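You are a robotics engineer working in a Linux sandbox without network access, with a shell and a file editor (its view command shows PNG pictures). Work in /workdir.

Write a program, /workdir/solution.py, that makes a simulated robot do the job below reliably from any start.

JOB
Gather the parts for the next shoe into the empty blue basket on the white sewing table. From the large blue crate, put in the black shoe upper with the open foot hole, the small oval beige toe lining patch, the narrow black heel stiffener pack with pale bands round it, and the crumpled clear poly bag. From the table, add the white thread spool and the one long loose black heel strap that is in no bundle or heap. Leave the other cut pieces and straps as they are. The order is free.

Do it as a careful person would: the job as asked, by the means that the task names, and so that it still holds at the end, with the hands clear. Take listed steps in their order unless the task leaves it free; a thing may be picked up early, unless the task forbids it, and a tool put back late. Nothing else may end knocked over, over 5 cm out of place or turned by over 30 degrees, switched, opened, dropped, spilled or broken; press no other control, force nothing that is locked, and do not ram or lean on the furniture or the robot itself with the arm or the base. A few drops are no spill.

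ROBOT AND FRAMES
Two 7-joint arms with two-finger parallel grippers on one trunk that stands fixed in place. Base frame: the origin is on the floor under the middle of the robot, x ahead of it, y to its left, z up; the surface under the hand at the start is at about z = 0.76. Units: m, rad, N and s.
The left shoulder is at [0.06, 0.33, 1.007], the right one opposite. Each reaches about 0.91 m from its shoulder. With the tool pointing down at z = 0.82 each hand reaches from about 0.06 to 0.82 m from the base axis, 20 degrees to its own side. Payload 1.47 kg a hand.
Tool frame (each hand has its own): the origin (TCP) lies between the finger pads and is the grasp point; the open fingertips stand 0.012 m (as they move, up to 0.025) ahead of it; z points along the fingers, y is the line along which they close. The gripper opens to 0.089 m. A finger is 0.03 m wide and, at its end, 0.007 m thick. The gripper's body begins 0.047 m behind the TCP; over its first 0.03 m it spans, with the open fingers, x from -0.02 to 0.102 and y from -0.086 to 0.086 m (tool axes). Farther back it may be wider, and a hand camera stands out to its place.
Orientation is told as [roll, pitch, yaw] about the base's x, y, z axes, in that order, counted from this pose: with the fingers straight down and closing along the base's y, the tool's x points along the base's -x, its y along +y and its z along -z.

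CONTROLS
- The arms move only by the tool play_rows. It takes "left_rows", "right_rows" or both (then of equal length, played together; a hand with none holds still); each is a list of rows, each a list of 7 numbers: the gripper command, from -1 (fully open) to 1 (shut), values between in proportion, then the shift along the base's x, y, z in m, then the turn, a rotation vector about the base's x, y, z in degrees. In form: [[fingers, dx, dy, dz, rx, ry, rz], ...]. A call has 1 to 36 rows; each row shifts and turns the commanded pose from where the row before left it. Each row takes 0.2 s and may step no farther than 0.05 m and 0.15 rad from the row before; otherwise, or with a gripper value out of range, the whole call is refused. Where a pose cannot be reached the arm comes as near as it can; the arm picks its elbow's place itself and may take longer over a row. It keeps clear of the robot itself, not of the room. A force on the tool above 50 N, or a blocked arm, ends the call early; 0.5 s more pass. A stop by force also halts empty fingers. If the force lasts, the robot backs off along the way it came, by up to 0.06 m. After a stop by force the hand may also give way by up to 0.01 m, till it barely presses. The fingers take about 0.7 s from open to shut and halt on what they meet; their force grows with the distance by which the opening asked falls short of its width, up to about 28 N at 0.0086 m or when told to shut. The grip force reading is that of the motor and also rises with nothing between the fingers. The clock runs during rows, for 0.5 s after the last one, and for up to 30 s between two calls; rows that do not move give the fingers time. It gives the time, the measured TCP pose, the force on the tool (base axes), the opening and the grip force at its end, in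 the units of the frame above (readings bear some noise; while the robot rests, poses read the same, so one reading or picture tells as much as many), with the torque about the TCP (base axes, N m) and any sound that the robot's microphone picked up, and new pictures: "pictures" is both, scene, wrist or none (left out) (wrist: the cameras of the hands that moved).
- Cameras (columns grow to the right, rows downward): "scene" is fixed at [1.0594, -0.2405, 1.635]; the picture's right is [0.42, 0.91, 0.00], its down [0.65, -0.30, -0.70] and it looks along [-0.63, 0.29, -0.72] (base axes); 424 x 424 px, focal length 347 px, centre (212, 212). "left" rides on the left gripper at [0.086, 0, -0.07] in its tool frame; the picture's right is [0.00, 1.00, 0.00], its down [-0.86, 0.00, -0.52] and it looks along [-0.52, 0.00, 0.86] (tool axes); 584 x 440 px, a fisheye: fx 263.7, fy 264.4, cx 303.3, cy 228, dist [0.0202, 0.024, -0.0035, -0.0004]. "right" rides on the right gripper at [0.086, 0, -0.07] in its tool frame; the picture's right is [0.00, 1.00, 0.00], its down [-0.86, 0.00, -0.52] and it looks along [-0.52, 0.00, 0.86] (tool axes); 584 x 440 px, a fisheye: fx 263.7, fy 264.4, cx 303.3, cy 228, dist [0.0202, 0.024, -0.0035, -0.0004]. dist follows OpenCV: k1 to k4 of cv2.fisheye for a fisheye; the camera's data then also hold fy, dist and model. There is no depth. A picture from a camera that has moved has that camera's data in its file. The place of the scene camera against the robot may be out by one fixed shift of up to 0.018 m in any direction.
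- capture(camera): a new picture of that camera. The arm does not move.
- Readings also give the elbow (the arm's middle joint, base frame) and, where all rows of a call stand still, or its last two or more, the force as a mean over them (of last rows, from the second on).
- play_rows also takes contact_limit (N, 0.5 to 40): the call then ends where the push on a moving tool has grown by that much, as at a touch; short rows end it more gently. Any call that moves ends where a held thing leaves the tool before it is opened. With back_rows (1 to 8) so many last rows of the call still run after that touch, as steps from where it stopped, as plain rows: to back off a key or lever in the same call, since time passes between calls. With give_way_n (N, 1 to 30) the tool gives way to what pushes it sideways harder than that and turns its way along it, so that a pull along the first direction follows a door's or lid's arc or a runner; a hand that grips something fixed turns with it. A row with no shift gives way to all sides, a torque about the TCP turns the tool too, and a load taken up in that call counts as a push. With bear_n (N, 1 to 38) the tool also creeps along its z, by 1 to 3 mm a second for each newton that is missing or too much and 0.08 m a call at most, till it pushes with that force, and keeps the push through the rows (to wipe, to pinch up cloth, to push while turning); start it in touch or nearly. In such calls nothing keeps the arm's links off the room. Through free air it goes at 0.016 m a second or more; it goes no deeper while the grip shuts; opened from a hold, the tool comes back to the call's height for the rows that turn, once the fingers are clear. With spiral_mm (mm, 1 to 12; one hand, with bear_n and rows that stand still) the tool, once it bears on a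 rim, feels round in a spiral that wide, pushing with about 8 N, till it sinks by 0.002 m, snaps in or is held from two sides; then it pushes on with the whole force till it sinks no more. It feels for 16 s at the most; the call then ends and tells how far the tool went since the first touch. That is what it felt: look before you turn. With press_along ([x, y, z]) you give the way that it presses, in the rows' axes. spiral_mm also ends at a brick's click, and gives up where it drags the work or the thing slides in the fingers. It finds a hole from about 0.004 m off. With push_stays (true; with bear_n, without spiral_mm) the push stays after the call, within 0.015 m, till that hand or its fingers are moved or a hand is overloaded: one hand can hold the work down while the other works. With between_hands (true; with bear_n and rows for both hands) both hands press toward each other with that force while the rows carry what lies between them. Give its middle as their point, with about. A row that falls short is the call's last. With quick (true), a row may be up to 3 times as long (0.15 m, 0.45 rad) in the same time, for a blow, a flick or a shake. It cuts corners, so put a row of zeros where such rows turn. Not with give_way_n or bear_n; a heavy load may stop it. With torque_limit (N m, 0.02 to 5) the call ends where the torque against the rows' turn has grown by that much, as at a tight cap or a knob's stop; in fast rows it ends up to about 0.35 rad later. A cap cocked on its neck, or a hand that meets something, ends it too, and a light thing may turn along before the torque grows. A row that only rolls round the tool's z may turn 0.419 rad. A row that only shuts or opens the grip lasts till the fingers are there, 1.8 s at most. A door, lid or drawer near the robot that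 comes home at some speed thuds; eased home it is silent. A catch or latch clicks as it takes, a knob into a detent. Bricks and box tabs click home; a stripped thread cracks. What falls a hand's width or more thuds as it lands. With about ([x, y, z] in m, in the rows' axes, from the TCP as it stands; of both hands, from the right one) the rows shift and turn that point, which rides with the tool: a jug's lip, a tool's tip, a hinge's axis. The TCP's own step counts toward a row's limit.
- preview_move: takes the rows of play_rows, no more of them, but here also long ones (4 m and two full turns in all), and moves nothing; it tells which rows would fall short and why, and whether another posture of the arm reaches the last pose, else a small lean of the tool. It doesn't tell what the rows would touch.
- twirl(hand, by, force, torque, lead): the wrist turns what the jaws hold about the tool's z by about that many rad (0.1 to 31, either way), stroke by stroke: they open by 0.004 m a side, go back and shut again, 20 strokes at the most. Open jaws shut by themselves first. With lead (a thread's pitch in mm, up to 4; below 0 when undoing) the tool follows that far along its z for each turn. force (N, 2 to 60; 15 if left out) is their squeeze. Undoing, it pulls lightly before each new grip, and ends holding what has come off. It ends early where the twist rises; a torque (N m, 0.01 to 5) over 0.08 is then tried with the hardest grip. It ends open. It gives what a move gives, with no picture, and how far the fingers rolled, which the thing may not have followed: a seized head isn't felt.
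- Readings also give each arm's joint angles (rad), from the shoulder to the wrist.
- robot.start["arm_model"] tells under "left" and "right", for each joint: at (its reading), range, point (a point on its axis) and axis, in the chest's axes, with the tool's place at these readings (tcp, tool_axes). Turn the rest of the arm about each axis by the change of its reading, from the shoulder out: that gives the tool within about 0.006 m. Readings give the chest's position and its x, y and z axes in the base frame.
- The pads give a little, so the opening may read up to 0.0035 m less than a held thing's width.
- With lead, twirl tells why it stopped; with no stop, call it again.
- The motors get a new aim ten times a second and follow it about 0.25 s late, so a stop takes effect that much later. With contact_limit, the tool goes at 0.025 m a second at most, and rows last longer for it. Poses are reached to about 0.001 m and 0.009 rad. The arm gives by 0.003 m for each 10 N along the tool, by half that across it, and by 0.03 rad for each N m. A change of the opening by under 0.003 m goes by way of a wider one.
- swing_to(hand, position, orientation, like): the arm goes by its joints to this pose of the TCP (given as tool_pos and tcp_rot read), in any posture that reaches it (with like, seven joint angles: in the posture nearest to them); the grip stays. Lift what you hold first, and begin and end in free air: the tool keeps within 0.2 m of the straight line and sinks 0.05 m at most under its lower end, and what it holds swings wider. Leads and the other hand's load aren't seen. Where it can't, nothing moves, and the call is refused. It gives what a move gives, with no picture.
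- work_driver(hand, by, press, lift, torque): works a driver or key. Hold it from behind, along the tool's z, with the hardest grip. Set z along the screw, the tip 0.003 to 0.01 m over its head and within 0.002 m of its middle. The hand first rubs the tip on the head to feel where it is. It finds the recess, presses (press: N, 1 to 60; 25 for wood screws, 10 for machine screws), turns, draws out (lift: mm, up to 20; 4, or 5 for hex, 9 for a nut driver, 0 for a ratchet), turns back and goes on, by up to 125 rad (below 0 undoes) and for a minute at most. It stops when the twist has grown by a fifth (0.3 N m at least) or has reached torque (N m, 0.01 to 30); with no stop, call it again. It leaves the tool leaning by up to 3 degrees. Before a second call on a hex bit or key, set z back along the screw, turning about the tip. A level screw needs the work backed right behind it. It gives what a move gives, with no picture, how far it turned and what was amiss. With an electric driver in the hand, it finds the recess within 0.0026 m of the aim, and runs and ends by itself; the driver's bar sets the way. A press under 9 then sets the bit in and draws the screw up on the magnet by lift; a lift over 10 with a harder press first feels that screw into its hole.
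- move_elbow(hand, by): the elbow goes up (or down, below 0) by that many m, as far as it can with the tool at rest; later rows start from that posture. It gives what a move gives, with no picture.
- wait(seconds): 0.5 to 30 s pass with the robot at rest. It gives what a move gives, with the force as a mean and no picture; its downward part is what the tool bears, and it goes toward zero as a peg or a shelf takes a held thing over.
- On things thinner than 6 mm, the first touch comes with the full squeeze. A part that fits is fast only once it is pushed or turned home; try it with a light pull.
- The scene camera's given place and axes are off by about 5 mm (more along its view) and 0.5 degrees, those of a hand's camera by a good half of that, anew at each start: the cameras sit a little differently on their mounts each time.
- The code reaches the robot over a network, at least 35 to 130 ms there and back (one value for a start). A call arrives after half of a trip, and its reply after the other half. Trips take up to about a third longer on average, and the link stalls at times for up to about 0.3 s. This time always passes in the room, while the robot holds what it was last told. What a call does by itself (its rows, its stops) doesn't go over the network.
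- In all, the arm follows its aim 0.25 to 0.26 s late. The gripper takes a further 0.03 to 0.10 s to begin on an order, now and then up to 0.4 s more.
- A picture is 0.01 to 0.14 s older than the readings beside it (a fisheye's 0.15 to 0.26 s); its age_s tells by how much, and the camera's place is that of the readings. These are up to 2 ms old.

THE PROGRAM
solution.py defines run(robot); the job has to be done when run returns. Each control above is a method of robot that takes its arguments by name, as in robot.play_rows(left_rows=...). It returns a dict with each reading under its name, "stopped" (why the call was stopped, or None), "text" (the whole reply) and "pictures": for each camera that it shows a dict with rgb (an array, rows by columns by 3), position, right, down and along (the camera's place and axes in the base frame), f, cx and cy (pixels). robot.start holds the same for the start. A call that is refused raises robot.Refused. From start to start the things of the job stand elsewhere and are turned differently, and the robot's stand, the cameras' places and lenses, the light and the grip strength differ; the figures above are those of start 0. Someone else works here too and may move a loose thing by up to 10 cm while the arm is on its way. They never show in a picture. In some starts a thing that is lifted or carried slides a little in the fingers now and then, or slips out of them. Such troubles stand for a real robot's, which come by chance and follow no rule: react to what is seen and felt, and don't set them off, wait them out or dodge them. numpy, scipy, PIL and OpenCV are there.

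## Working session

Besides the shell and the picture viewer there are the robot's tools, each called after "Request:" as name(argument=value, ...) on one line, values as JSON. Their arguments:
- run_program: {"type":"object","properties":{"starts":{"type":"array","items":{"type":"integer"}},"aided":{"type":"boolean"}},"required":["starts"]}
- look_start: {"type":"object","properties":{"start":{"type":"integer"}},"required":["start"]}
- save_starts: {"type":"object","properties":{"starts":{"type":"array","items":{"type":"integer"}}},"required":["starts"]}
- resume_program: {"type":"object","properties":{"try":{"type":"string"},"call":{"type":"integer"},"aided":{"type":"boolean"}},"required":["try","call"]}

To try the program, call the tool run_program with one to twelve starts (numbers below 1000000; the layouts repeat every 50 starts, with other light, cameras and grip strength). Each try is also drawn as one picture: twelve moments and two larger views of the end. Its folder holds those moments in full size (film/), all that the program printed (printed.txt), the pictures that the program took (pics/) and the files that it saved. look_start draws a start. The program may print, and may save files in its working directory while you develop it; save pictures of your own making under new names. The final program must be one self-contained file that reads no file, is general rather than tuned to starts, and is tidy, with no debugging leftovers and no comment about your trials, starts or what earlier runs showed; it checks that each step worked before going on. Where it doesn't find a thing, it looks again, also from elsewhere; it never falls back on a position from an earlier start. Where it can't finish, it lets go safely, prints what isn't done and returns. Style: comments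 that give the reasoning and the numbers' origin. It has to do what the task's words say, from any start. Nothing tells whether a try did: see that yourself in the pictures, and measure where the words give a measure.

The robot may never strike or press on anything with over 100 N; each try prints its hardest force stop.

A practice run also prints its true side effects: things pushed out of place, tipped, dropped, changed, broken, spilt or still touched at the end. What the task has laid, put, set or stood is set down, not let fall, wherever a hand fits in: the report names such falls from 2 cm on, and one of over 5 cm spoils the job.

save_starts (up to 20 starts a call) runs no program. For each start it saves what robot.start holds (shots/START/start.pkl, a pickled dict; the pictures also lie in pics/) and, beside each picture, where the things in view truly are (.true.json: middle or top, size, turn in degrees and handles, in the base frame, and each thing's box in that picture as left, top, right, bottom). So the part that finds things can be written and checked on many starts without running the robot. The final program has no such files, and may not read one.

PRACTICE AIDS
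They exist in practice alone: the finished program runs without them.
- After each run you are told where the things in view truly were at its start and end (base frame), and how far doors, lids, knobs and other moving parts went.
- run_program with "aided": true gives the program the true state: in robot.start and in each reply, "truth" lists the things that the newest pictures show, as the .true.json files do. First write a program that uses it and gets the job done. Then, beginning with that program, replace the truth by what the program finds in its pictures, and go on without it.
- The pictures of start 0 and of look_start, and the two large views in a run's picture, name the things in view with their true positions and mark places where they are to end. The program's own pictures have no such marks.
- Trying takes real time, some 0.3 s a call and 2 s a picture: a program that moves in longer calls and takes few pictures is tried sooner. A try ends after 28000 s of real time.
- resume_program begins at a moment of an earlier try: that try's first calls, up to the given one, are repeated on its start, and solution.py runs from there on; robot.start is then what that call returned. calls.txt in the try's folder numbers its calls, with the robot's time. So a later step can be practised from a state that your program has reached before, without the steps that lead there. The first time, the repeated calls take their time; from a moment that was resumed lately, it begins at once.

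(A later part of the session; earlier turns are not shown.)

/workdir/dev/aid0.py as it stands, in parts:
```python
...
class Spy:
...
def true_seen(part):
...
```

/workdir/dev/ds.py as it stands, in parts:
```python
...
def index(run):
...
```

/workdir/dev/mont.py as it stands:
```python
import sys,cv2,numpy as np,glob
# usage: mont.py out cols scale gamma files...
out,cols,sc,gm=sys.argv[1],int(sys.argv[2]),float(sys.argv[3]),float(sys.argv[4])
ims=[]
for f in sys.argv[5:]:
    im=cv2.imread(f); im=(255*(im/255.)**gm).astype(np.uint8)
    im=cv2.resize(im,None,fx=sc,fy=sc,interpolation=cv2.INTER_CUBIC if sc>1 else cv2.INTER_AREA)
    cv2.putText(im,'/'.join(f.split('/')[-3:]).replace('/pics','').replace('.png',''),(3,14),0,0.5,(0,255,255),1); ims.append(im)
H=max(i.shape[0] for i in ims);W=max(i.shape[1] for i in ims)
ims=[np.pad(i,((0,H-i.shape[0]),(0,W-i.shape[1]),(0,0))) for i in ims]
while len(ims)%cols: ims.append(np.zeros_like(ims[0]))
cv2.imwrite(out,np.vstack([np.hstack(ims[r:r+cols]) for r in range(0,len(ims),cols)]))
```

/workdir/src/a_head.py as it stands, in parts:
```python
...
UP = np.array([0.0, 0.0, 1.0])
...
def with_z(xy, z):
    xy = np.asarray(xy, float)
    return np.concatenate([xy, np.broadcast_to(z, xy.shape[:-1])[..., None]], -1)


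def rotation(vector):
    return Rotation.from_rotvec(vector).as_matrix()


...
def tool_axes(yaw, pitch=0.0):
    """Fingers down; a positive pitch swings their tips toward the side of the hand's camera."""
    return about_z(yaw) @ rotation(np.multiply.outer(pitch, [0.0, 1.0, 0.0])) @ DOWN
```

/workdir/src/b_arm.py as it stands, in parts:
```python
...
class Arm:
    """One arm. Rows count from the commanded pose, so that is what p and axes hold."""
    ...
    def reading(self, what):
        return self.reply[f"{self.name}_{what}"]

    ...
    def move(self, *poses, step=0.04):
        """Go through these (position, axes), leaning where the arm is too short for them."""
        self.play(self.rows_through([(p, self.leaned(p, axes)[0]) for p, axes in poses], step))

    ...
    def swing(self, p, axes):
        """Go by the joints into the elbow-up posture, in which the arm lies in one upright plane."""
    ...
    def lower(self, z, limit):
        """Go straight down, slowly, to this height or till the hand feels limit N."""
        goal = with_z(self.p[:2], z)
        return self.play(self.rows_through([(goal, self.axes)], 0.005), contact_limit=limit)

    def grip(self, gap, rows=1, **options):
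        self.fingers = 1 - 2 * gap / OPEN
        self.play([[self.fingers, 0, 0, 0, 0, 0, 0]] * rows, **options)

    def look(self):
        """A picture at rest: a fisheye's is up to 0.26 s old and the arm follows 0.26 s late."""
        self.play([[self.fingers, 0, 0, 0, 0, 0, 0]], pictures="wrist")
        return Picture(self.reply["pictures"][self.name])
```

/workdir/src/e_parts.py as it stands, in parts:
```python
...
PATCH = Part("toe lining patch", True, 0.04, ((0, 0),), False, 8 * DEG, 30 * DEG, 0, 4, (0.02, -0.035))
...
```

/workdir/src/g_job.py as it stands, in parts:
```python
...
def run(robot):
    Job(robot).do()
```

```bash
cd /workdir; for s in 0 15; do grep -A32 "== black" runs/008_start$s/log.txt | cut -c1-190 | sed 's/q \[[^]]*\]//'; done
```

```text
== black heel stiffener pack Seen(centre=array([0.679, 0.247]), angle=0.0, length=0.19, width=0.066, base=0.659, top=0.719)
203.3 play l 1  [0.6198 0.36   0.9995] [  0.   0. 180.] F [-0.3, 0.1, -0.5] gap 0.0882 0.0  
205.7 play l 9  [0.6766 0.249  0.8274] [  0.   0. 180.] F [0.6, 0.2, 0.3] gap 0.0882 0.0  
206.5 play l 1 {'pictures': 'wrist'} [0.676  0.2488 0.827 ] [  0.   0. 180.] F [0.2, 0.3, -0.5] gap 0.0882 0.1  
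   close Seen(centre=array([0.679, 0.247]), angle=0.0, length=0.19, width=0.066, base=0.659, top=0.719)
207.5 play l 1  [0.6761 0.2488 0.827 ] [  0.   0. 180.] F [-0.6, -0.4, 0.2] gap 0.0882 0.0  
209.1 play l 5  [0.678  0.248  0.7486] [  0.   0. 180.] F [0.2, 0.3, -0.4] gap 0.0882 0.0  
209.9 play l 1  [0.6778 0.2547 0.7473] [  0.   0. 180.] F [0.2, 0.1, 0.6] gap 0.0882 0.1  
211.7 play l 8 {'contact_limit': 3} [0.6783 0.2558 0.7271] [  0.   0. 180.] F [-0.1, 2.2, 0.5] gap 0.0882 0.0  stopped in row 6 (left hand): the force o
215.1 play l 14 {'bear_n': 3} [0.678  0.2584 0.7269] [  1.   0. 180.] F [-0.4, -1.9, 4.9] gap 0.0882 0.7  
217.3 play l 8  [0.6777 0.2764 0.7258] [  0.   0. 180.] F [0.9, -2.0, 0.0] gap 0.0882 0.4  
218.7 play l 4 {'contact_limit': 6} [0.6768 0.2758 0.7087] [  0.   0. 180.] F [-0.8, 0.7, 0.1] gap 0.0882 0.1  
220.3 play l 1  [0.6779 0.2746 0.711 ] [  0.   0. 180.] F [0.6, -2.5, 1.7] gap 0.0646 27.7  
222.5 play l 7  [0.6774 0.2776 0.7796] [  0.   0. 180.] F [-0.6, 1.2, -4.5] gap 0.0646 27.4  
230.6 play l 36  [ 0.386  -0.1992  0.9976] [ 0. -0. -3.] F [0.6, 0.9, -3.5] gap 0.0646 27.6  
231.6 play l 2  [ 0.3754 -0.2174  0.9991] [ 0.  0. -9.] F [-0.2, 0.1, -2.8] gap 0.0646 27.5  
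232.3 play r 1 {'pictures': 'wrist'} [ 0.3261 -0.5694  1.224 ] [ -0. -25.  76.] F [0.2, 0.0, -0.3] gap 0.0889 0.0  
233.1 play l 1 {'pictures': 'wrist'} [ 0.3759 -0.2171  0.9989] [ 0.  0. -9.] F [0.3, 0.0, -2.6] gap 0.0646 27.4  
   basket [ 0.405 -0.254] -9.0
234.6 play l 3  [ 0.3759 -0.2171  0.9989] [ 0.  0. -9.] F [0.7, -0.7, -3.2] gap 0.0646 27.9  
236.7 play l 7  [ 0.3772 -0.2155  0.8554] [ 0. -0. -9.] F [0.5, 0.6, -3.3] gap 0.0646 27.7  
239.1 play l 12 {'contact_limit': 2} [ 0.377  -0.2158  0.8215] [ 0.  0. -9.] F [0.7, -1.0, -2.0] gap 0.0646 27.1  stopped in row 9 (left hand): the forc
240.6 play l 4  [ 0.377  -0.2158  0.8214] [ 0.  0. -9.] F [-0.2, 0.8, 0.5] gap 0.0796 0.1  
242.4 play l 6  [ 0.3773 -0.2157  0.8994] [ 0.  0. -9.] F [-0.4, 0.1, -0.2] gap 0.0796 0.0  
244.4 play l 3  [ 0.3759 -0.2161  0.9982] [ 0.  0. -9.] F [-0.5, 0.6, 1.1] gap 0.0796 0.1  
245.9 play l 4  [ 0.4039 -0.2544  0.9984] [-3. -3. -9.] F [-0.2, 0.3, 0.4] gap 0.0796 0.0  
247.6 play l 1  [ 0.4029 -0.2538  0.9994] [-3. -3. -9.] F [0.9, -0.7, -0.5] gap 0.0887 0.1  
248.4 play l 1 {'pictures': 'wrist'} [ 0.4029 -0.2538  0.9994] [-3. -3. -9.] F [0.2, -0.5, 0.2] gap 0.0887 0.2  
   -> [-0.036  0.033] {'centre': [0.375, -0.216, 0.797], 'size': [0.066, 0.19, 0.06], 'yaw': 82.0, 'tilt': 5, 'foot_top_z': [0.764, 0.83]}
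255.6 play l 33  [0.6184 0.3596 0.999 ] [  0.   0. 180.] F [-0.3, 0.3, 0.6] gap 0.0887 0.0  
256.4 play l 1  [0.6181 0.3593 0.9988] [  0.   0. 180.] F [0.2, 0.1, 1.2] gap 0.0887 0.0  
257.2 play l 1 {'pictures': 'wrist'} [0.6182 0.3593 0.9988] [  0.   0. 180.] F [-1.0, 0.6, -0.7] gap 0.0887 0.1  
== empty poly bag Seen(centre=array([0.76727759, 0.35258868]), angle=0.035073332213639175, length=0.13752938842773438, width=0.11407014465332031, base=0.659, top=0.713)
== black heel stiffener pack Seen(centre=array([0.679, 0.197]), angle=0.0, length=0.19, width=0.066, base=0.659, top=0.719)
244.8 play l 1  [0.6203 0.3593 1.0002] [  -0.    0. -180.] F [-0.9, 0.5, -0.7] gap 0.0888 0.1  
247.5 play l 10  [0.678  0.1964 0.8292] [  -0.    8. -180.] F [1.5, 0.4, 0.3] gap 0.0888 0.1  
248.3 play l 1 {'pictures': 'wrist'} [0.6781 0.1965 0.8295] [  -0.    8. -180.] F [0.0, -0.2, 0.2] gap 0.0888 0.1  
   close Seen(centre=array([0.679, 0.197]), angle=0.0, length=0.19, width=0.066, base=0.659, top=0.719)
249.3 play l 1  [0.6781 0.1965 0.8295] [  -0.    8. -180.] F [-0.3, 0.1, -0.5] gap 0.0888 0.1  
250.8 play l 5  [0.6791 0.1976 0.7485] [  -0.    8. -180.] F [0.5, 0.3, 0.3] gap 0.0888 0.1  
251.6 play l 1  [0.6785 0.2039 0.7489] [   0.    8. -180.] F [0.9, -0.1, 0.0] gap 0.0888 0.2  
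253.5 play l 8 {'contact_limit': 3} [0.6795 0.2055 0.7273] [   0.    8. -180.] F [-0.9, 1.2, 1.9] gap 0.0888 0.1  stopped in row 7 (left hand): the forc
256.9 play l 14 {'bear_n': 3} [0.679  0.2097 0.7257] [   0.    8. -180.] F [0.3, -2.5, 1.9] gap 0.0888 0.1  
259.0 play l 8  [0.6794 0.2264 0.7256] [   0.    8. -180.] F [0.0, -1.5, 0.0] gap 0.0888 0.1  
260.0 play l 3 {'contact_limit': 6} [0.6798 0.2272 0.7245] [  -0.    8. -180.] F [-0.7, -0.3, 1.0] gap 0.0888 0.0  stopped in row 2 (left hand): the for
261.7 play l 1  [0.6807 0.2274 0.7276] [   0.    8. -180.] F [2.3, -0.7, 3.8] gap 0.0649 28.1  
263.8 play l 7  [0.6793 0.228  0.7931] [   0.    8. -180.] F [0.1, -0.3, -2.4] gap 0.0649 27.6  
270.2 play l 27  [ 0.3609 -0.3366  0.9991] [-5. 14. 73.] F [0.3, -0.5, -2.5] gap 0.0649 27.5  
270.9 play r 1 {'pictures': 'wrist'} [ 0.3206 -0.6921  1.2245] [ -3. -23.  80.] F [0.8, 0.3, -0.2] gap 0.0881 0.1  
271.7 play l 1 {'pictures': 'wrist'} [ 0.3615 -0.3363  0.9985] [-5. 14. 73.] F [-0.3, 0.2, -3.9] gap 0.0649 27.2  
   basket [ 0.382 -0.377] 74.0
273.2 play l 3  [ 0.3615 -0.3363  0.9985] [-5. 14. 73.] F [0.8, -0.4, -3.8] gap 0.0649 27.6  
274.9 play l 6  [ 0.3612 -0.3375  0.8706] [-2.  9. 74.] F [0.3, -0.4, -3.2] gap 0.0649 28.3  
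277.3 play l 12 {'contact_limit': 2} [ 0.3617 -0.3372  0.8379] [-2.  9. 74.] F [0.0, -0.5, -2.1] gap 0.0649 27.6  stopped in row 9 (left hand): the forc
278.9 play l 4  [ 0.3611 -0.3371  0.8374] [-2.  9. 74.] F [-0.2, 0.4, -0.7] gap 0.0797 0.1  
280.8 play l 6  [ 0.3611 -0.3374  0.9168] [-3. 11. 74.] F [-0.4, 0.4, -0.2] gap 0.0797 0.1  
282.0 play l 3  [ 0.3626 -0.3371  0.9983] [-7. 15. 73.] F [0.1, -0.8, -0.5] gap 0.0797 0.0  
283.4 play l 4  [ 0.3814 -0.3761  0.9984] [-12.  21.  71.] F [-0.5, -0.6, 0.5] gap 0.0797 0.0  
284.4 play l 1  [ 0.3816 -0.3761  0.9982] [-12.  21.  71.] F [0.5, 0.0, 0.5] gap 0.088 0.0  
285.1 play l 1 {'pictures': 'wrist'} [ 0.3816 -0.3761  0.9982] [-12.  21.  71.] F [0.2, -0.4, -1.2] gap 0.088 0.1  
   -> [0.031 0.032] {'centre': [0.36, -0.338, 0.798], 'size': [0.066, 0.19, 0.06], 'yaw': 164.0, 'tilt': 6, 'foot_top_z': [0.765, 0.832]}
290.3 play l 23  [0.6202 0.359  0.9977] [   0.    0. -180.] F [0.2, 0.5, -0.6] gap 0.088 0.0  
291.1 play l 1  [0.6201 0.3586 0.9979] [  0.   0. 180.] F [-0.1, -0.4, 0.4] gap 0.088 0.1  
291.9 play l 1 {'pictures': 'wrist'} [0.6201 0.3586 0.9979] [  0.   0. 180.] F [-0.5, 0.1, 0.4] gap 0.088 0.0  
== empty poly bag Seen(centre=array([0.76843896, 0.30410229]), angle=3.1327432356035687, length=0.13612741088867186, width=0.11300442504882813, base=0.659, top=0.713)
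293.5 play l 1  [0.6201 0.3586 0.9979] [  0.   0. 180.] F [-0.5, 0.3, 0.0] gap 0.088 0.0  
```

```bash
cd /workdir; python3 - <<'E'
import sys,subprocess;sys.path.insert(0,'dev');from ds import *
fs=[]
for s in (0,22):
    I=index(f'runs/008_start{s}');last={}
    for f,l,t in I:
        if l.startswith('check'): last[l]=f
    fs+=list(last.values())
subprocess.run(['python3','dev/mont.py','viz/a.png','4','0.8','0.8']+fs)
E
```

```text
(no output)
```

View /workdir/viz/a.png

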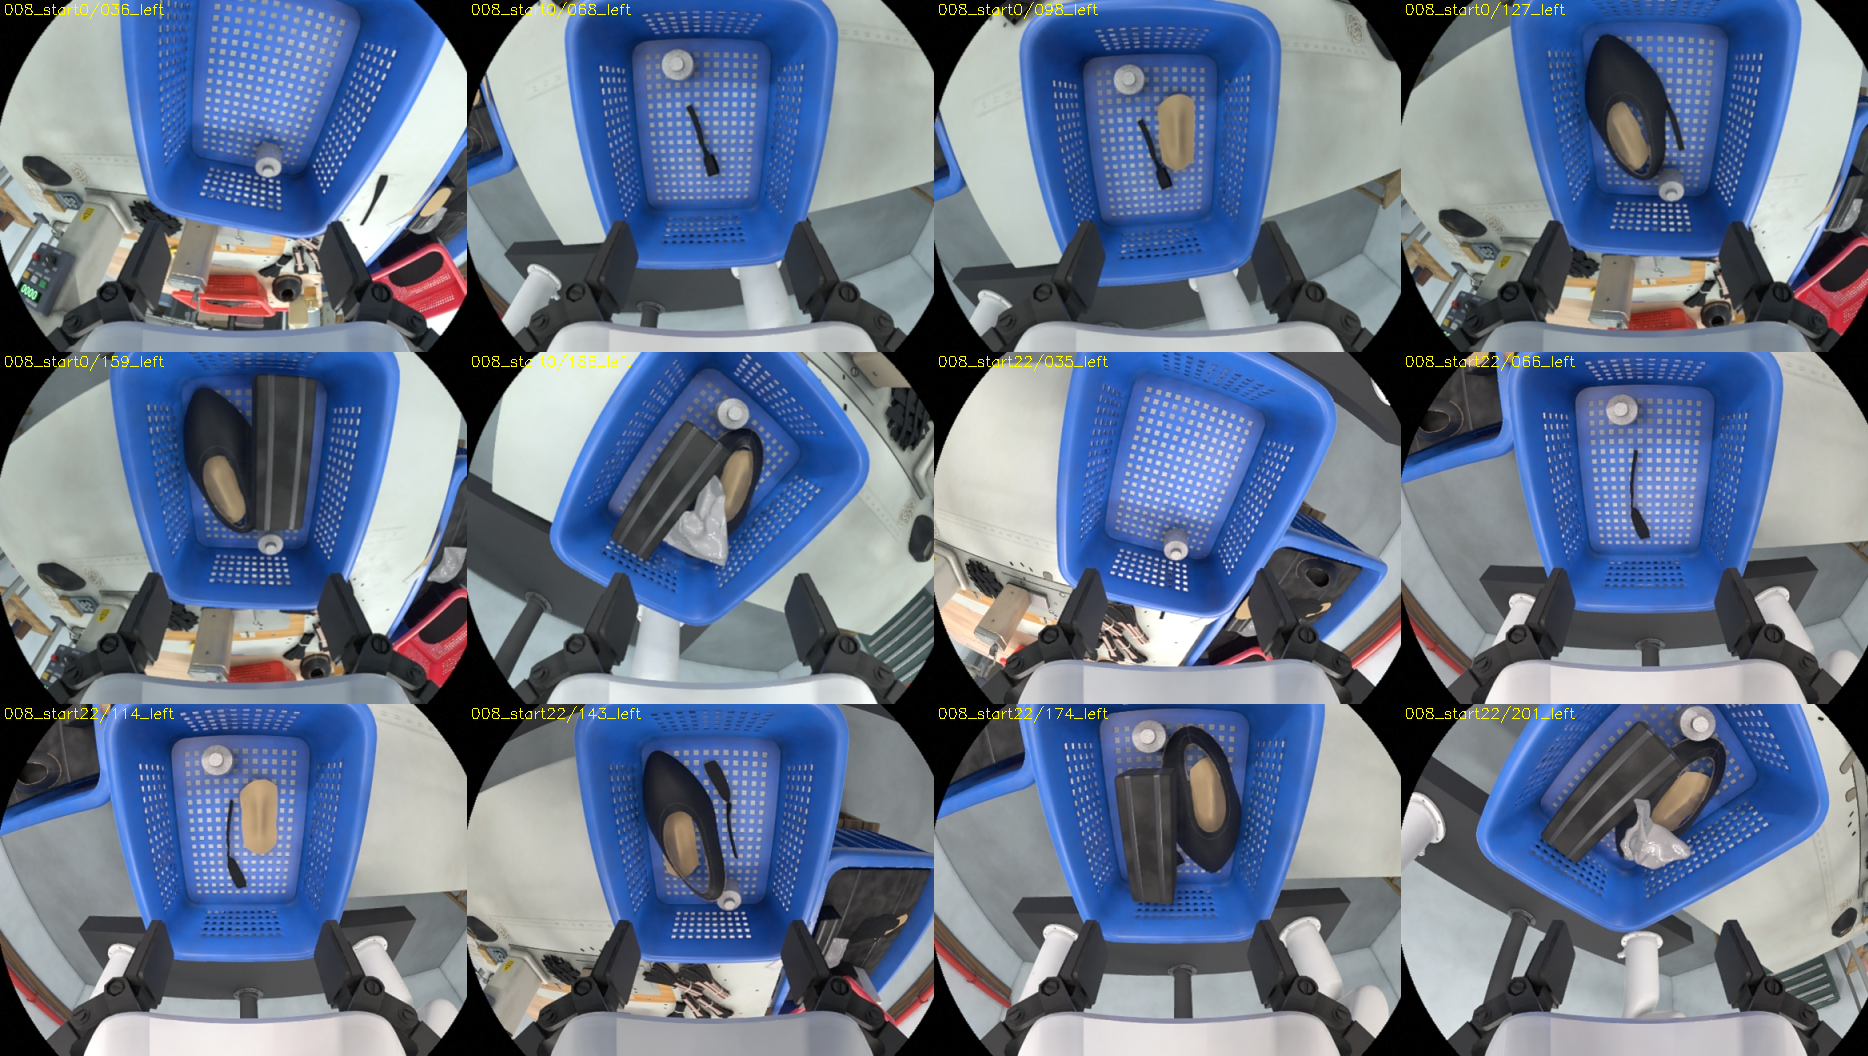

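```bash
cd /workdir; cat src/a_head.py src/b_arm.py src/c_room.py src/e_parts.py src/f_plan.py src/g_job.py dev/aid0.py > solution.py; cat >> solution.py <<'E'
def run(robot):
    r=Spy(robot);a=Arm(r,'left');s=true_seen(PATCH)
    seed=int(abs(TRUTH['blue basket']['centre'][1])*1000)+int(r.start['pictures']['left']['rgb'].sum()%1000)
    rng=np.random.default_rng(seed);var=['C8','C8','C5','B10'][seed%4]
    e=rng.normal(0,0.002,2);tilt=rotation(np.r_[rng.normal(0,0.006,2),0])
    gap,yaw,press={'C8':(0.07,np.pi/2,8),'C5':(0.07,np.pi/2,5),'B10':(0.046,np.pi,10)}[var]
    ax=tilt@tool_axes(yaw);xy=s.centre+e
    a.swing(with_z(xy,0.95),ax);a.grip(gap);a.move((with_z(xy,0.755),ax));a.lower(0.72,3);z0=a.p[2]
    a.grip(0,rows=6,bear_n=press);g=a.reading('finger_gap');z1=a.p[2]
    a.move((a.p+0.08*UP,ax),step=0.02);a.look();t=TRUTH[PATCH.name]
    print(var,'e',e.round(3),'z',z0,z1,'gap',g,a.reading('finger_gap'),a.reading('grip_force'),'patch',t['centre'],np.ptp(t['corners'],axis=0).round(3))
E
```

```text
(no output)
```

Request:
run_program(starts=[15,22,1,2,4,5,6,7], aided=true)

```text
start 15: the program ran to its end; ended at 15 s after 7 calls; force stops 0; side effects: vamp beige is still touched; picture: runs/009_start15/film.png
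truly, at the start (base frame, m): shoe upper middle [0.536, 0.403, 0.674]; blue basket middle [0.382, -0.377, 0.813], turned 74.0 degrees; toe lining patch middle [0.648, 0.194, 0.719]; black heel stiffener pack middle [0.679, 0.197, 0.689], turned -90.0 degrees; empty poly bag middle [0.78, 0.28, 0.676]; white thread spool middle [0.579, -0.052, 0.789], turned 23.0 degrees; long loose heel strap middle [0.616, -0.054, 0.761]
truly, at the end (base frame, m): shoe upper middle [0.536, 0.403, 0.674]; blue basket middle [0.382, -0.377, 0.813], turned 74.0 degrees; toe lining patch middle [0.653, 0.2, 0.78]; black heel stiffener pack middle [0.679, 0.197, 0.689], turned -90.0 degrees; empty poly bag middle [0.78, 0.28, 0.676]; white thread spool middle [0.579, -0.052, 0.789], turned 23.0 degrees; long loose heel strap middle [0.616, -0.054, 0.761]; black insole board pack middle [0.626, 0.4, 0.617], turned -90.0 degrees; cut quarter piece middle [0.715, 0.43, 0.66]; cut quarter piece middle [0.71, 0.44, 0.662]; cut quarter piece middle [0.675, 0.45, 0.661]; pink-lined heel strap middle [0.732, -0.101, 0.773]; banded heel strap middle [0.733, -0.101, 0.767]; pink-lined heel strap middle [0.735, -0.103, 0.776]; pink-lined heel strap middle [0.729, -0.103, 0.762]; pink-lined heel strap middle [0.735, -0.116, 0.773]
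C8 e [-0.003 -0.002] z 0.7391 0.745 gap 0.0036 0.0025 5.1 patch [0.653, 0.2, 0.78] [0.046 0.075 0.038]

start 22: the program ran to its end; ended at 16 s after 7 calls; force stops 0; side effects: vamp beige is still touched; picture: runs/009_start22/film.png
truly, at the start (base frame, m): shoe upper middle [0.586, 0.503, 0.674]; blue basket middle [0.401, 0.002, 0.813], turned -2.0 degrees; toe lining patch middle [0.698, 0.294, 0.719]; black heel stiffener pack middle [0.729, 0.297, 0.689], turned -90.0 degrees; empty poly bag middle [0.83, 0.38, 0.676]; white thread spool middle [0.628, 0.03, 0.788], turned 119.0 degrees; long loose heel strap middle [0.666, 0.049, 0.761]; pre-tension knob middle [0.704, -0.377, 1.115], turned to 0.0 degrees (shut -60.0, open 60.0); eye guard middle [0.723, -0.313, 0.988], turned to 0.0 degrees (shut 0.0, open 80.0); thread tension knob middle [0.701, -0.378, 1.062], turned to 0.0 degrees (shut -60.0, open 60.0); needle bar middle [0.772, -0.312, 1.016], slid to 0.0 (shut 0.0, open 0.032); presser lifter middle [0.683, -0.408, 1.034], turned to -0.0 degrees (shut 0.0, open 60.0); presser bar middle [0.788, -0.304, 0.994], slid to -0.0 (shut 0.0, open 0.013); presser roller middle [0.772, -0.306, 0.944], turned to 0.0 degrees (shut 0.0, open 360.0)
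truly, at the end (base frame, m): shoe upper middle [0.586, 0.503, 0.674]; blue basket middle [0.401, 0.002, 0.813], turned -2.0 degrees; toe lining patch middle [0.698, 0.293, 0.786]; black heel stiffener pack middle [0.729, 0.297, 0.689], turned -90.0 degrees; empty poly bag middle [0.83, 0.38, 0.676]; white thread spool middle [0.628, 0.03, 0.788], turned 119.0 degrees; long loose heel strap middle [0.666, 0.049, 0.761]; strap snippet middle [0.855, 0.12, 0.761]; cut quarter piece middle [0.765, 0.53, 0.66]; black insole board pack middle [0.676, 0.5, 0.617], turned -90.0 degrees; cut quarter piece middle [0.76, 0.54, 0.662]; cut quarter piece middle [0.725, 0.55, 0.661]; pink-lined heel strap middle [0.782, -0.001, 0.773]; banded heel strap middle [0.783, -0.001, 0.767]; pink-lined heel strap middle [0.785, -0.003, 0.776]; cut quarter piece middle [0.74, 0.59, 0.664]
truly, parts that move: pre-tension knob turns from -60 (shut) to 60 (open) degrees: 0 at the start, 0 to 0 on the way, 0 at the end; eye guard turns from 0 (shut) to 80 (open) degrees: 0 at the start, 0 to 0 on the way, 0 at the end; thread tension knob turns from -60 (shut) to 60 (open) degrees: 0 at the start, 0 to 0 on the way, 0 at the end; needle bar slides from 0 (shut) to 32 (open) mm: 0 at the start, 0 to 0 on the way, 0 at the end; presser lifter turns from 0 (shut) to 60 (open) degrees: -0 at the start, -0 to -0 on the way, -0 at the end; presser bar slides from 0 (shut) to 13 (open) mm: -0 at the start, -0 to -0 on the way, -0 at the end; presser roller turns from 0 (shut) to 360 (open) degrees: 0 at the start, 0 to 0 on the way, 0 at the end
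C5 e [-0.001  0.002] z 0.7392 0.7452 gap 0.0024 0.0024 7.1 patch [0.698, 0.293, 0.786] [0.019 0.059 0.015]

start 1: the program ran to its end; ended at 17 s after 7 calls; force stops 0; side effects: vamp beige is still touched; picture: runs/009_start1/film.png
truly, at the start (base frame, m): shoe upper middle [0.586, 0.404, 0.674]; blue basket middle [0.382, -0.308, 0.813], turned 88.0 degrees; toe lining patch middle [0.698, 0.194, 0.719]; black heel stiffener pack middle [0.729, 0.197, 0.689], turned -90.0 degrees; empty poly bag middle [0.83, 0.28, 0.676]; white thread spool middle [0.643, 0.0, 0.786], turned -160.0 degrees; long loose heel strap middle [0.666, -0.054, 0.761]
truly, at the end (base frame, m): shoe upper middle [0.586, 0.404, 0.674]; blue basket middle [0.382, -0.308, 0.813], turned 88.0 degrees; toe lining patch middle [0.701, 0.194, 0.785]; black heel stiffener pack middle [0.729, 0.197, 0.689], turned -90.0 degrees; empty poly bag middle [0.83, 0.28, 0.676]; white thread spool middle [0.643, 0.0, 0.786], turned -160.0 degrees; long loose heel strap middle [0.666, -0.054, 0.761]; cut quarter piece middle [0.765, 0.43, 0.66]; black insole board pack middle [0.676, 0.4, 0.617], turned -90.0 degrees; cut quarter piece middle [0.76, 0.44, 0.662]; cut quarter piece middle [0.725, 0.45, 0.661]; pink-lined heel strap middle [0.782, -0.101, 0.773]; banded heel strap middle [0.783, -0.101, 0.767]; pink-lined heel strap middle [0.785, -0.103, 0.776]; pink-lined heel strap middle [0.779, -0.102, 0.762]; pink-lined heel strap middle [0.785, -0.116, 0.773]
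C5 e [ 0.002 -0.001] z 0.739 0.7449 gap 0.0025 0.0025 8.5 patch [0.701, 0.194, 0.785] [0.017 0.066 0.044]

start 2: the program ran to its end; ended at 12 s after 7 calls; force stops 0; side effects: vamp beige is still touched; picture: runs/009_start2/film.png
truly, at the start (base frame, m): shoe upper middle [0.536, 0.403, 0.674]; blue basket middle [0.359, -0.079, 0.813], turned 7.0 degrees; toe lining patch middle [0.648, 0.194, 0.719]; black heel stiffener pack middle [0.679, 0.197, 0.689], turned -90.0 degrees; empty poly bag middle [0.78, 0.28, 0.676]; white thread spool middle [0.698, -0.021, 0.786], turned -148.0 degrees; long loose heel strap middle [0.616, -0.054, 0.761]; eye guard middle [0.673, -0.413, 0.988], turned to 0.0 degrees (shut 0.0, open 80.0)
truly, at the end (base frame, m): shoe upper middle [0.536, 0.403, 0.674]; blue basket middle [0.359, -0.079, 0.813], turned 7.0 degrees; toe lining patch middle [0.65, 0.195, 0.789]; black heel stiffener pack middle [0.679, 0.197, 0.689], turned -90.0 degrees; empty poly bag middle [0.78, 0.28, 0.676]; white thread spool middle [0.698, -0.021, 0.786], turned -148.0 degrees; long loose heel strap middle [0.616, -0.054, 0.761]; cut quarter piece middle [0.715, 0.43, 0.66]; black insole board pack middle [0.626, 0.4, 0.617], turned -90.0 degrees; cut quarter piece middle [0.71, 0.44, 0.662]; cut quarter piece middle [0.675, 0.45, 0.661]; pink-lined heel strap middle [0.732, -0.101, 0.773]; banded heel strap middle [0.733, -0.101, 0.767]; pink-lined heel strap middle [0.735, -0.103, 0.776]; pink-lined heel strap middle [0.729, -0.103, 0.762]; cut quarter piece middle [0.69, 0.49, 0.664]
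truly, parts that move: eye guard turns from 0 (shut) to 80 (open) degrees: 0 at the start, 0 to 0 on the way, 0 at the end
C8 e [0.003 0.003] z 0.7394 0.7455 gap 0.0134 0.0134 28.0 patch [0.65, 0.195, 0.789] [0.03  0.063 0.043]

start 4: the program crashed; ended at 12 s after 6 calls; force stops 0; side effects: none; picture: runs/009_start4/film.png
truly, at the start (base frame, m): shoe upper middle [0.586, 0.503, 0.674]; blue basket middle [0.43, -0.05, 0.813], turned -90.0 degrees; toe lining patch middle [0.698, 0.294, 0.719]; black heel stiffener pack middle [0.729, 0.297, 0.689], turned -90.0 degrees; empty poly bag middle [0.83, 0.38, 0.676]; white thread spool middle [0.627, 0.116, 0.786], turned 22.0 degrees; long loose heel strap middle [0.666, 0.046, 0.761]; eye guard middle [0.723, -0.313, 0.988], turned to 0.0 degrees (shut 0.0, open 80.0); pre-tension knob middle [0.704, -0.377, 1.115], turned to 0.0 degrees (shut -60.0, open 60.0); thread tension knob middle [0.701, -0.378, 1.062], turned to 0.0 degrees (shut -60.0, open 60.0); presser bar middle [0.788, -0.304, 0.994], slid to -0.0 (shut 0.0, open 0.013); presser lifter middle [0.683, -0.408, 1.034], turned to -0.0 degrees (shut 0.0, open 60.0); presser roller middle [0.772, -0.306, 0.944], turned to 0.0 degrees (shut 0.0, open 360.0); banded heel strap middle [0.77, -0.093, 0.773]
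truly, at the end (base frame, m): shoe upper middle [0.586, 0.503, 0.674]; blue basket middle [0.43, -0.05, 0.813], turned -90.0 degrees; toe lining patch middle [0.7, 0.288, 0.719]; black heel stiffener pack middle [0.729, 0.297, 0.689], turned -90.0 degrees; empty poly bag middle [0.83, 0.38, 0.676]; white thread spool middle [0.627, 0.116, 0.786], turned 22.0 degrees; long loose heel strap middle [0.666, 0.046, 0.761]; black insole board pack middle [0.676, 0.5, 0.617], turned -90.0 degrees; cut quarter piece middle [0.765, 0.53, 0.66]; cut quarter piece middle [0.76, 0.54, 0.662]; cut quarter piece middle [0.725, 0.55, 0.661]; banded heel strap middle [0.783, -0.001, 0.767]; pink-lined heel strap middle [0.782, -0.001, 0.773]; pink-lined heel strap middle [0.779, -0.003, 0.762]; pink-lined heel strap middle [0.785, -0.003, 0.776]; cut quarter piece middle [0.74, 0.59, 0.664]
truly, parts that move: eye guard turns from 0 (shut) to 80 (open) degrees: 0 at the start, 0 to 0 on the way, 0 at the end; pre-tension knob turns from -60 (shut) to 60 (open) degrees: 0 at the start, 0 to 0 on the way, 0 at the end; thread tension knob turns from -60 (shut) to 60 (open) degrees: 0 at the start, 0 to 0 on the way, 0 at the end; presser bar slides from 0 (shut) to 13 (open) mm: -0 at the start, -0 to -0 on the way, -0 at the end; presser lifter turns from 0 (shut) to 60 (open) degrees: -0 at the start, -0 to -0 on the way, -0 at the end; presser roller turns from 0 (shut) to 360 (open) degrees: 0 at the start, 0 to 0 on the way, 0 at the end
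Traceback (most recent call last):
  File "solution.py", line 650, in run
    a.move((a.p+0.08*UP,ax),step=0.02);a.look();t=TRUTH[PATCH.name]
    ~~~~~~^^^^^^^^^^^^^^^^^^^^^^^^^^^^
  File "solution.py", line 186, in move
    self.play(self.rows_through([(p, self.leaned(p, axes)[0]) for p, axes in poses], step))
    ~~~~~~~~~^^^^^^^^^^^^^^^^^^^^^^^^^^^^^^^^^^^^^^^^^^^^^^^^^^^^^^^^^^^^^^^^^^^^^^^^^^^^^^
  File "solution.py", line 161, in play
    raise Setback(stopped or "a pose was out of reach")
<run_path>.Setback: stopped in row 3 (left hand): the held thing left the tool; the commanded pose is now the measured one

start 5: the program ran to its end; ended at 13 s after 7 calls; force stops 0; side effects: vamp beige is still touched; picture: runs/009_start5/film.png
truly, at the start (base frame, m): shoe upper middle [0.586, 0.403, 0.674]; blue basket middle [0.431, -0.204, 0.813], turned 2.0 degrees; toe lining patch middle [0.698, 0.194, 0.719]; black heel stiffener pack middle [0.729, 0.197, 0.689], turned -90.0 degrees; empty poly bag middle [0.83, 0.28, 0.676]; white thread spool middle [0.635, -0.019, 0.786], turned -156.0 degrees; long loose heel strap middle [0.666, -0.054, 0.761]
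truly, at the end (base frame, m): shoe upper middle [0.586, 0.403, 0.674]; blue basket middle [0.431, -0.204, 0.813], turned 2.0 degrees; toe lining patch middle [0.701, 0.193, 0.783]; black heel stiffener pack middle [0.729, 0.197, 0.689], turned -90.0 degrees; empty poly bag middle [0.83, 0.28, 0.676]; white thread spool middle [0.635, -0.019, 0.786], turned -156.0 degrees; long loose heel strap middle [0.666, -0.054, 0.761]; cut quarter piece middle [0.765, 0.43, 0.66]; black insole board pack middle [0.676, 0.4, 0.617], turned -90.0 degrees; cut quarter piece middle [0.76, 0.44, 0.662]; cut quarter piece middle [0.725, 0.45, 0.661]; pink-lined heel strap middle [0.782, -0.101, 0.773]; banded heel strap middle [0.783, -0.101, 0.767]; pink-lined heel strap middle [0.785, -0.103, 0.776]; pink-lined heel strap middle [0.785, -0.116, 0.773]; banded heel strap middle [0.793, -0.115, 0.776]
C8 e [0.002 0.   ] z 0.7391 0.7451 gap 0.0025 0.0025 27.7 patch [0.701, 0.193, 0.783] [0.015 0.062 0.044]

start 6: the program crashed; ended at 11 s after 6 calls; force stops 0; side effects: none; picture: runs/009_start6/film.png
truly, at the start (base frame, m): shoe upper middle [0.536, 0.454, 0.674]; blue basket middle [0.363, -0.028, 0.813], turned 80.0 degrees; toe lining patch middle [0.648, 0.244, 0.719]; black heel stiffener pack middle [0.679, 0.247, 0.689], turned -90.0 degrees; empty poly bag middle [0.78, 0.33, 0.676]; white thread spool middle [0.588, -0.035, 0.786], turned 12.0 degrees; long loose heel strap middle [0.616, -0.004, 0.761]; eye guard middle [0.674, -0.362, 0.988], turned to 0.0 degrees (shut 0.0, open 80.0); pre-tension knob middle [0.654, -0.427, 1.115], turned to 0.0 degrees (shut -60.0, open 60.0); thread tension knob middle [0.651, -0.428, 1.062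], turned to 0.0 degrees (shut -60.0, open 60.0)
truly, at the end (base frame, m): shoe upper middle [0.536, 0.453, 0.674]; blue basket middle [0.363, -0.028, 0.813], turned 80.0 degrees; toe lining patch middle [0.677, 0.24, 0.719]; black heel stiffener pack middle [0.679, 0.247, 0.689], turned -90.0 degrees; empty poly bag middle [0.78, 0.33, 0.676]; white thread spool middle [0.588, -0.035, 0.786], turned 12.0 degrees; long loose heel strap middle [0.616, -0.004, 0.761]; black insole board pack middle [0.626, 0.45, 0.617], turned -90.0 degrees; cut quarter piece middle [0.715, 0.48, 0.66]; cut quarter piece middle [0.71, 0.49, 0.662]; cut quarter piece middle [0.675, 0.5, 0.661]; banded heel strap middle [0.733, -0.051, 0.767]; pink-lined heel strap middle [0.732, -0.051, 0.773]; pink-lined heel strap middle [0.729, -0.052, 0.762]; pink-lined heel strap middle [0.735, -0.053, 0.776]; cut quarter piece middle [0.69, 0.54, 0.664]
truly, parts that move: eye guard turns from 0 (shut) to 80 (open) degrees: 0 at the start, 0 to 0 on the way, 0 at the end; pre-tension knob turns from -60 (shut) to 60 (open) degrees: 0 at the start, 0 to 0 on the way, 0 at the end; thread tension knob turns from -60 (shut) to 60 (open) degrees: 0 at the start, 0 to 0 on the way, 0 at the end
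Traceback (most recent call last):
  File "solution.py", line 650, in run
    a.move((a.p+0.08*UP,ax),step=0.02);a.look();t=TRUTH[PATCH.name]
    ~~~~~~^^^^^^^^^^^^^^^^^^^^^^^^^^^^
  File "solution.py", line 186, in move
    self.play(self.rows_through([(p, self.leaned(p, axes)[0]) for p, axes in poses], step))
    ~~~~~~~~~^^^^^^^^^^^^^^^^^^^^^^^^^^^^^^^^^^^^^^^^^^^^^^^^^^^^^^^^^^^^^^^^^^^^^^^^^^^^^^
  File "solution.py", line 161, in play
    raise Setback(stopped or "a pose was out of reach")
<run_path>.Setback: stopped in row 3 (left hand): the held thing left the tool; the commanded pose is now the measured one

start 7: the program crashed; ended at 10 s after 6 calls; force stops 0; side effects: none; picture: runs/009_start7/film.png
truly, at the start (base frame, m): shoe upper middle [0.536, 0.504, 0.674]; blue basket middle [0.41, -0.238, 0.813], turned -111.0 degrees; toe lining patch middle [0.648, 0.294, 0.719]; black heel stiffener pack middle [0.679, 0.297, 0.689], turned -90.0 degrees; empty poly bag middle [0.78, 0.38, 0.676]; white thread spool middle [0.548, 0.078, 0.786], turned -113.0 degrees; long loose heel strap middle [0.616, 0.046, 0.761]; eye guard middle [0.674, -0.312, 0.988], turned to 0.0 degrees (shut 0.0, open 80.0); pre-tension knob middle [0.654, -0.377, 1.115], turned to 0.0 degrees (shut -60.0, open 60.0); thread tension knob middle [0.651, -0.378, 1.062], turned to 0.0 degrees (shut -60.0, open 60.0); needle bar middle [0.722, -0.312, 1.016], slid to 0.0 (shut 0.0, open 0.032); presser bar middle [0.738, -0.304, 0.994], slid to -0.0 (shut 0.0, open 0.013); presser lifter middle [0.633, -0.408, 1.034], turned to -0.0 degrees (shut 0.0, open 60.0); presser roller middle [0.722, -0.306, 0.944], turned to 0.0 degrees (shut 0.0, open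 360.0); bobbin slide plate middle [0.722, -0.35, 0.928], slid to 0.0 (shut 0.0, open 0.031); banded heel strap middle [0.72, -0.093, 0.773]
truly, at the end (base frame, m): shoe upper middle [0.536, 0.503, 0.674]; blue basket middle [0.41, -0.238, 0.813], turned -111.0 degrees; toe lining patch middle [0.679, 0.292, 0.719]; black heel stiffener pack middle [0.679, 0.297, 0.689], turned -90.0 degrees; empty poly bag middle [0.78, 0.38, 0.676]; white thread spool middle [0.548, 0.078, 0.786], turned -113.0 degrees; long loose heel strap middle [0.616, 0.046, 0.761]; black insole board pack middle [0.626, 0.5, 0.617], turned -90.0 degrees; cut quarter piece middle [0.715, 0.53, 0.66]; cut quarter piece middle [0.71, 0.54, 0.662]; cut quarter piece middle [0.675, 0.55, 0.661]; banded heel strap middle [0.733, -0.001, 0.767]; pink-lined heel strap middle [0.732, -0.001, 0.773]; pink-lined heel strap middle [0.729, -0.002, 0.762]; pink-lined heel strap middle [0.735, -0.003, 0.776]; cut quarter piece middle [0.69, 0.59, 0.664]
truly, parts that move: eye guard turns from 0 (shut) to 80 (open) degrees: 0 at the start, 0 to 0 on the way, 0 at the end; pre-tension knob turns from -60 (shut) to 60 (open) degrees: 0 at the start, 0 to 0 on the way, 0 at the end; thread tension knob turns from -60 (shut) to 60 (open) degrees: 0 at the start, 0 to 0 on the way, 0 at the end; needle bar slides from 0 (shut) to 32 (open) mm: 0 at the start, 0 to 0 on the way, 0 at the end; presser bar slides from 0 (shut) to 13 (open) mm: -0 at the start, -0 to -0 on the way, -0 at the end; presser lifter turns from 0 (shut) to 60 (open) degrees: -0 at the start, -0 to -0 on the way, -0 at the end; presser roller turns from 0 (shut) to 360 (open) degrees: 0 at the start, 0 to 0 on the way, 0 at the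 end; bobbin slide plate slides from 0 (shut) to 31 (open) mm: 0 at the start, 0 to 0 on the way, 0 at the end
Traceback (most recent call last):
  File "solution.py", line 650, in run
    a.move((a.p+0.08*UP,ax),step=0.02);a.look();t=TRUTH[PATCH.name]
    ~~~~~~^^^^^^^^^^^^^^^^^^^^^^^^^^^^
  File "solution.py", line 186, in move
    self.play(self.rows_through([(p, self.leaned(p, axes)[0]) for p, axes in poses], step))
    ~~~~~~~~~^^^^^^^^^^^^^^^^^^^^^^^^^^^^^^^^^^^^^^^^^^^^^^^^^^^^^^^^^^^^^^^^^^^^^^^^^^^^^^
  File "solution.py", line 161, in play
    raise Setback(stopped or "a pose was out of reach")
<run_path>.Setback: stopped in row 2 (left hand): the held thing left the tool; the commanded pose is now the measured one
```

```bash
cd /workdir; for s in 15 22 1 2 5 4 6 7; do echo $s; sed -n '4,6p' runs/009_start$s/log.txt | sed 's/q \[[^]]*\]//' | cut -c1-150; done; python3 dev/mont.py viz/a.png 3 0.9 0.8 runs/009_start{15,22,2}/pics/*[1-9]_left.png
```

```text
15
6.5 play l 8 {'contact_limit': 3} [0.6472 0.1921 0.7391] [ 0.  0. 90.] F [0.1, -0.5, 0.7] gap 0.0698 0.7  stopped in row 6 (left hand): the force on t
13.1 play l 6 {'bear_n': 8} [0.6487 0.1904 0.745 ] [-0.  0. 90.] F [-1.5, -1.7, 7.5] gap 0.0036 8.3  
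14.5 play l 4  [0.6475 0.1919 0.8187] [ 1.  0. 90.] F [0.6, 0.1, -0.5] gap 0.0025 4.8  
22
7.0 play l 8 {'contact_limit': 3} [0.6991 0.2961 0.7392] [ 0.  0. 90.] F [0.5, -0.8, 0.8] gap 0.0699 0.2  stopped in row 6 (left hand): the force on t
13.5 play l 6 {'bear_n': 5} [0.7    0.2968 0.7452] [ 0.  0. 90.] F [0.0, -0.4, 4.0] gap 0.0024 7.1  
14.9 play l 4  [0.6981 0.2966 0.8214] [ 0.  0. 90.] F [0.1, 0.5, -0.6] gap 0.0024 6.8  
1
7.5 play l 8 {'contact_limit': 3} [0.7016 0.192  0.739 ] [ 0. -0. 90.] F [-0.4, -0.7, 1.3] gap 0.0698 0.1  stopped in row 6 (left hand): the force on 
14.1 play l 6 {'bear_n': 5} [0.7027 0.1915 0.7449] [-0.  0. 90.] F [0.0, -1.6, 5.5] gap 0.0025 9.2  
15.5 play l 4  [0.7003 0.1929 0.821 ] [ 0. -0. 90.] F [0.4, 0.6, -0.4] gap 0.0025 8.4  
2
6.8 play l 8 {'contact_limit': 3} [0.6525 0.1966 0.7394] [ 0. -1. 90.] F [0.1, 1.0, 0.1] gap 0.0699 0.5  stopped in row 5 (left hand): the force on th
9.6 play l 6 {'bear_n': 8} [0.6546 0.1957 0.7455] [ 0. -0. 90.] F [0.0, 0.6, 7.9] gap 0.0134 28.0  
11.0 play l 4  [0.651  0.1979 0.8189] [ 1. -1. 90.] F [0.0, 0.3, -0.4] gap 0.0134 27.7  
5
6.8 play l 8 {'contact_limit': 3} [0.7023 0.1942 0.7391] [ 0.  0. 90.] F [0.0, -0.1, -0.2] gap 0.0701 0.1  stopped in row 6 (left hand): the force on 
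10.4 play l 6 {'bear_n': 8} [0.7035 0.1934 0.7451] [-0.  0. 90.] F [-0.3, -0.7, 7.4] gap 0.0025 28.0  
11.9 play l 4  [0.7015 0.1945 0.8185] [ 0. -0. 90.] F [0.4, -0.2, 0.2] gap 0.0025 28.0  
4
8.7 play l 8 {'contact_limit': 3} [0.7    0.293  0.7439] [  0.   0. 180.] F [0.0, -0.2, 1.0] gap 0.0464 0.1  stopped in row 5 (left hand): the force o
11.3 play l 6 {'bear_n': 10} [0.702  0.2927 0.7446] [   0.    0. -180.] F [-3.1, 0.1, 9.9] gap 0.0 22.7  
12.3 play l 4  [0.7015 0.2925 0.7577] [   0.    1. -180.] F [1.0, -0.6, 1.6] gap 0.0 22.3  stopped in row 3 (left hand): the held thing left the tool;
6
6.4 play l 8 {'contact_limit': 3} [0.6476 0.2427 0.7392] [ 0.  0. 90.] F [-0.4, 0.3, 0.7] gap 0.0702 0.2  stopped in row 5 (left hand): the force on t
9.6 play l 6 {'bear_n': 8} [0.6488 0.2419 0.7447] [-0.  0. 90.] F [-1.2, -0.5, 8.8] gap 0.0 21.9  
10.6 play l 4  [0.6508 0.242  0.7597] [-1.  1. 90.] F [1.0, -0.5, 2.1] gap 0.0 22.0  stopped in row 3 (left hand): the held thing left the tool; the c
7
6.4 play l 8 {'contact_limit': 3} [0.6489 0.2916 0.7394] [-0. -0. 90.] F [-0.4, -0.5, 0.9] gap 0.0699 0.0  stopped in row 5 (left hand): the force on 
9.2 play l 6 {'bear_n': 8} [0.6512 0.2904 0.7444] [-0. -0. 90.] F [-1.4, -1.4, 7.9] gap 0.0 21.7  
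10.1 play l 4  [0.6514 0.2915 0.7543] [-1. -0. 90.] F [-0.1, 0.6, 0.7] gap 0.0 22.3  stopped in row 2 (left hand): the held thing left the tool; the c
```

```bash
cd /workdir; cat src/a_head.py src/b_arm.py src/c_room.py src/e_parts.py src/f_plan.py src/g_job.py dev/aid0.py > solution.py; cat >> solution.py <<'E'
def run(robot):
    r=Spy(robot);a=Arm(r,'left');s=true_seen(PATCH);out=open('res.txt','w')
    long=TRUTH['blue basket']['centre'][1]<-0.2
    gap,yaw=(0.066,np.pi/2) if long else (0.044,np.pi)
    a.swing(with_z(s.centre,0.95),tool_axes(yaw));a.grip(gap)
    for press,give in [(4,0),(8,0),(16,0),(8,1),(25,0)]:
      for roll in (0,0.012,-0.012,0.025):
        s=true_seen(PATCH);ax=tool_axes(yaw)@rotation([roll,0,0])
        a.move((with_z(s.centre,0.752),ax));a.lower(0.72,3)
        o=dict(bear_n=press);
        if give:o['give_way_n']=10
        a.grip(gap,rows=5,**o);T=np.array(a.reading('torque'))@ax[:,0];F=a.reading('force')[2]
        a.grip(gap-0.008,rows=3,pictures='wrist',**o);t=TRUTH[PATCH.name]
        print(long,press,give,roll,'F',F,'T %.2f'%T,'share %.2f'%(T/F/(gap/2+0.003)),'gap',a.reading('finger_gap'),'top %.3f'%(t['top_z']-0.719),'moved',(true_seen(PATCH).centre-s.centre).round(4),file=out,flush=True)
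        a.move((a.p+0.012*UP,a.axes));a.grip(gap,pictures='wrist');print('      after %.3f'%(TRUTH[PATCH.name]['top_z']-0.719),file=out,flush=True)
E
```

```text
(no output)
```

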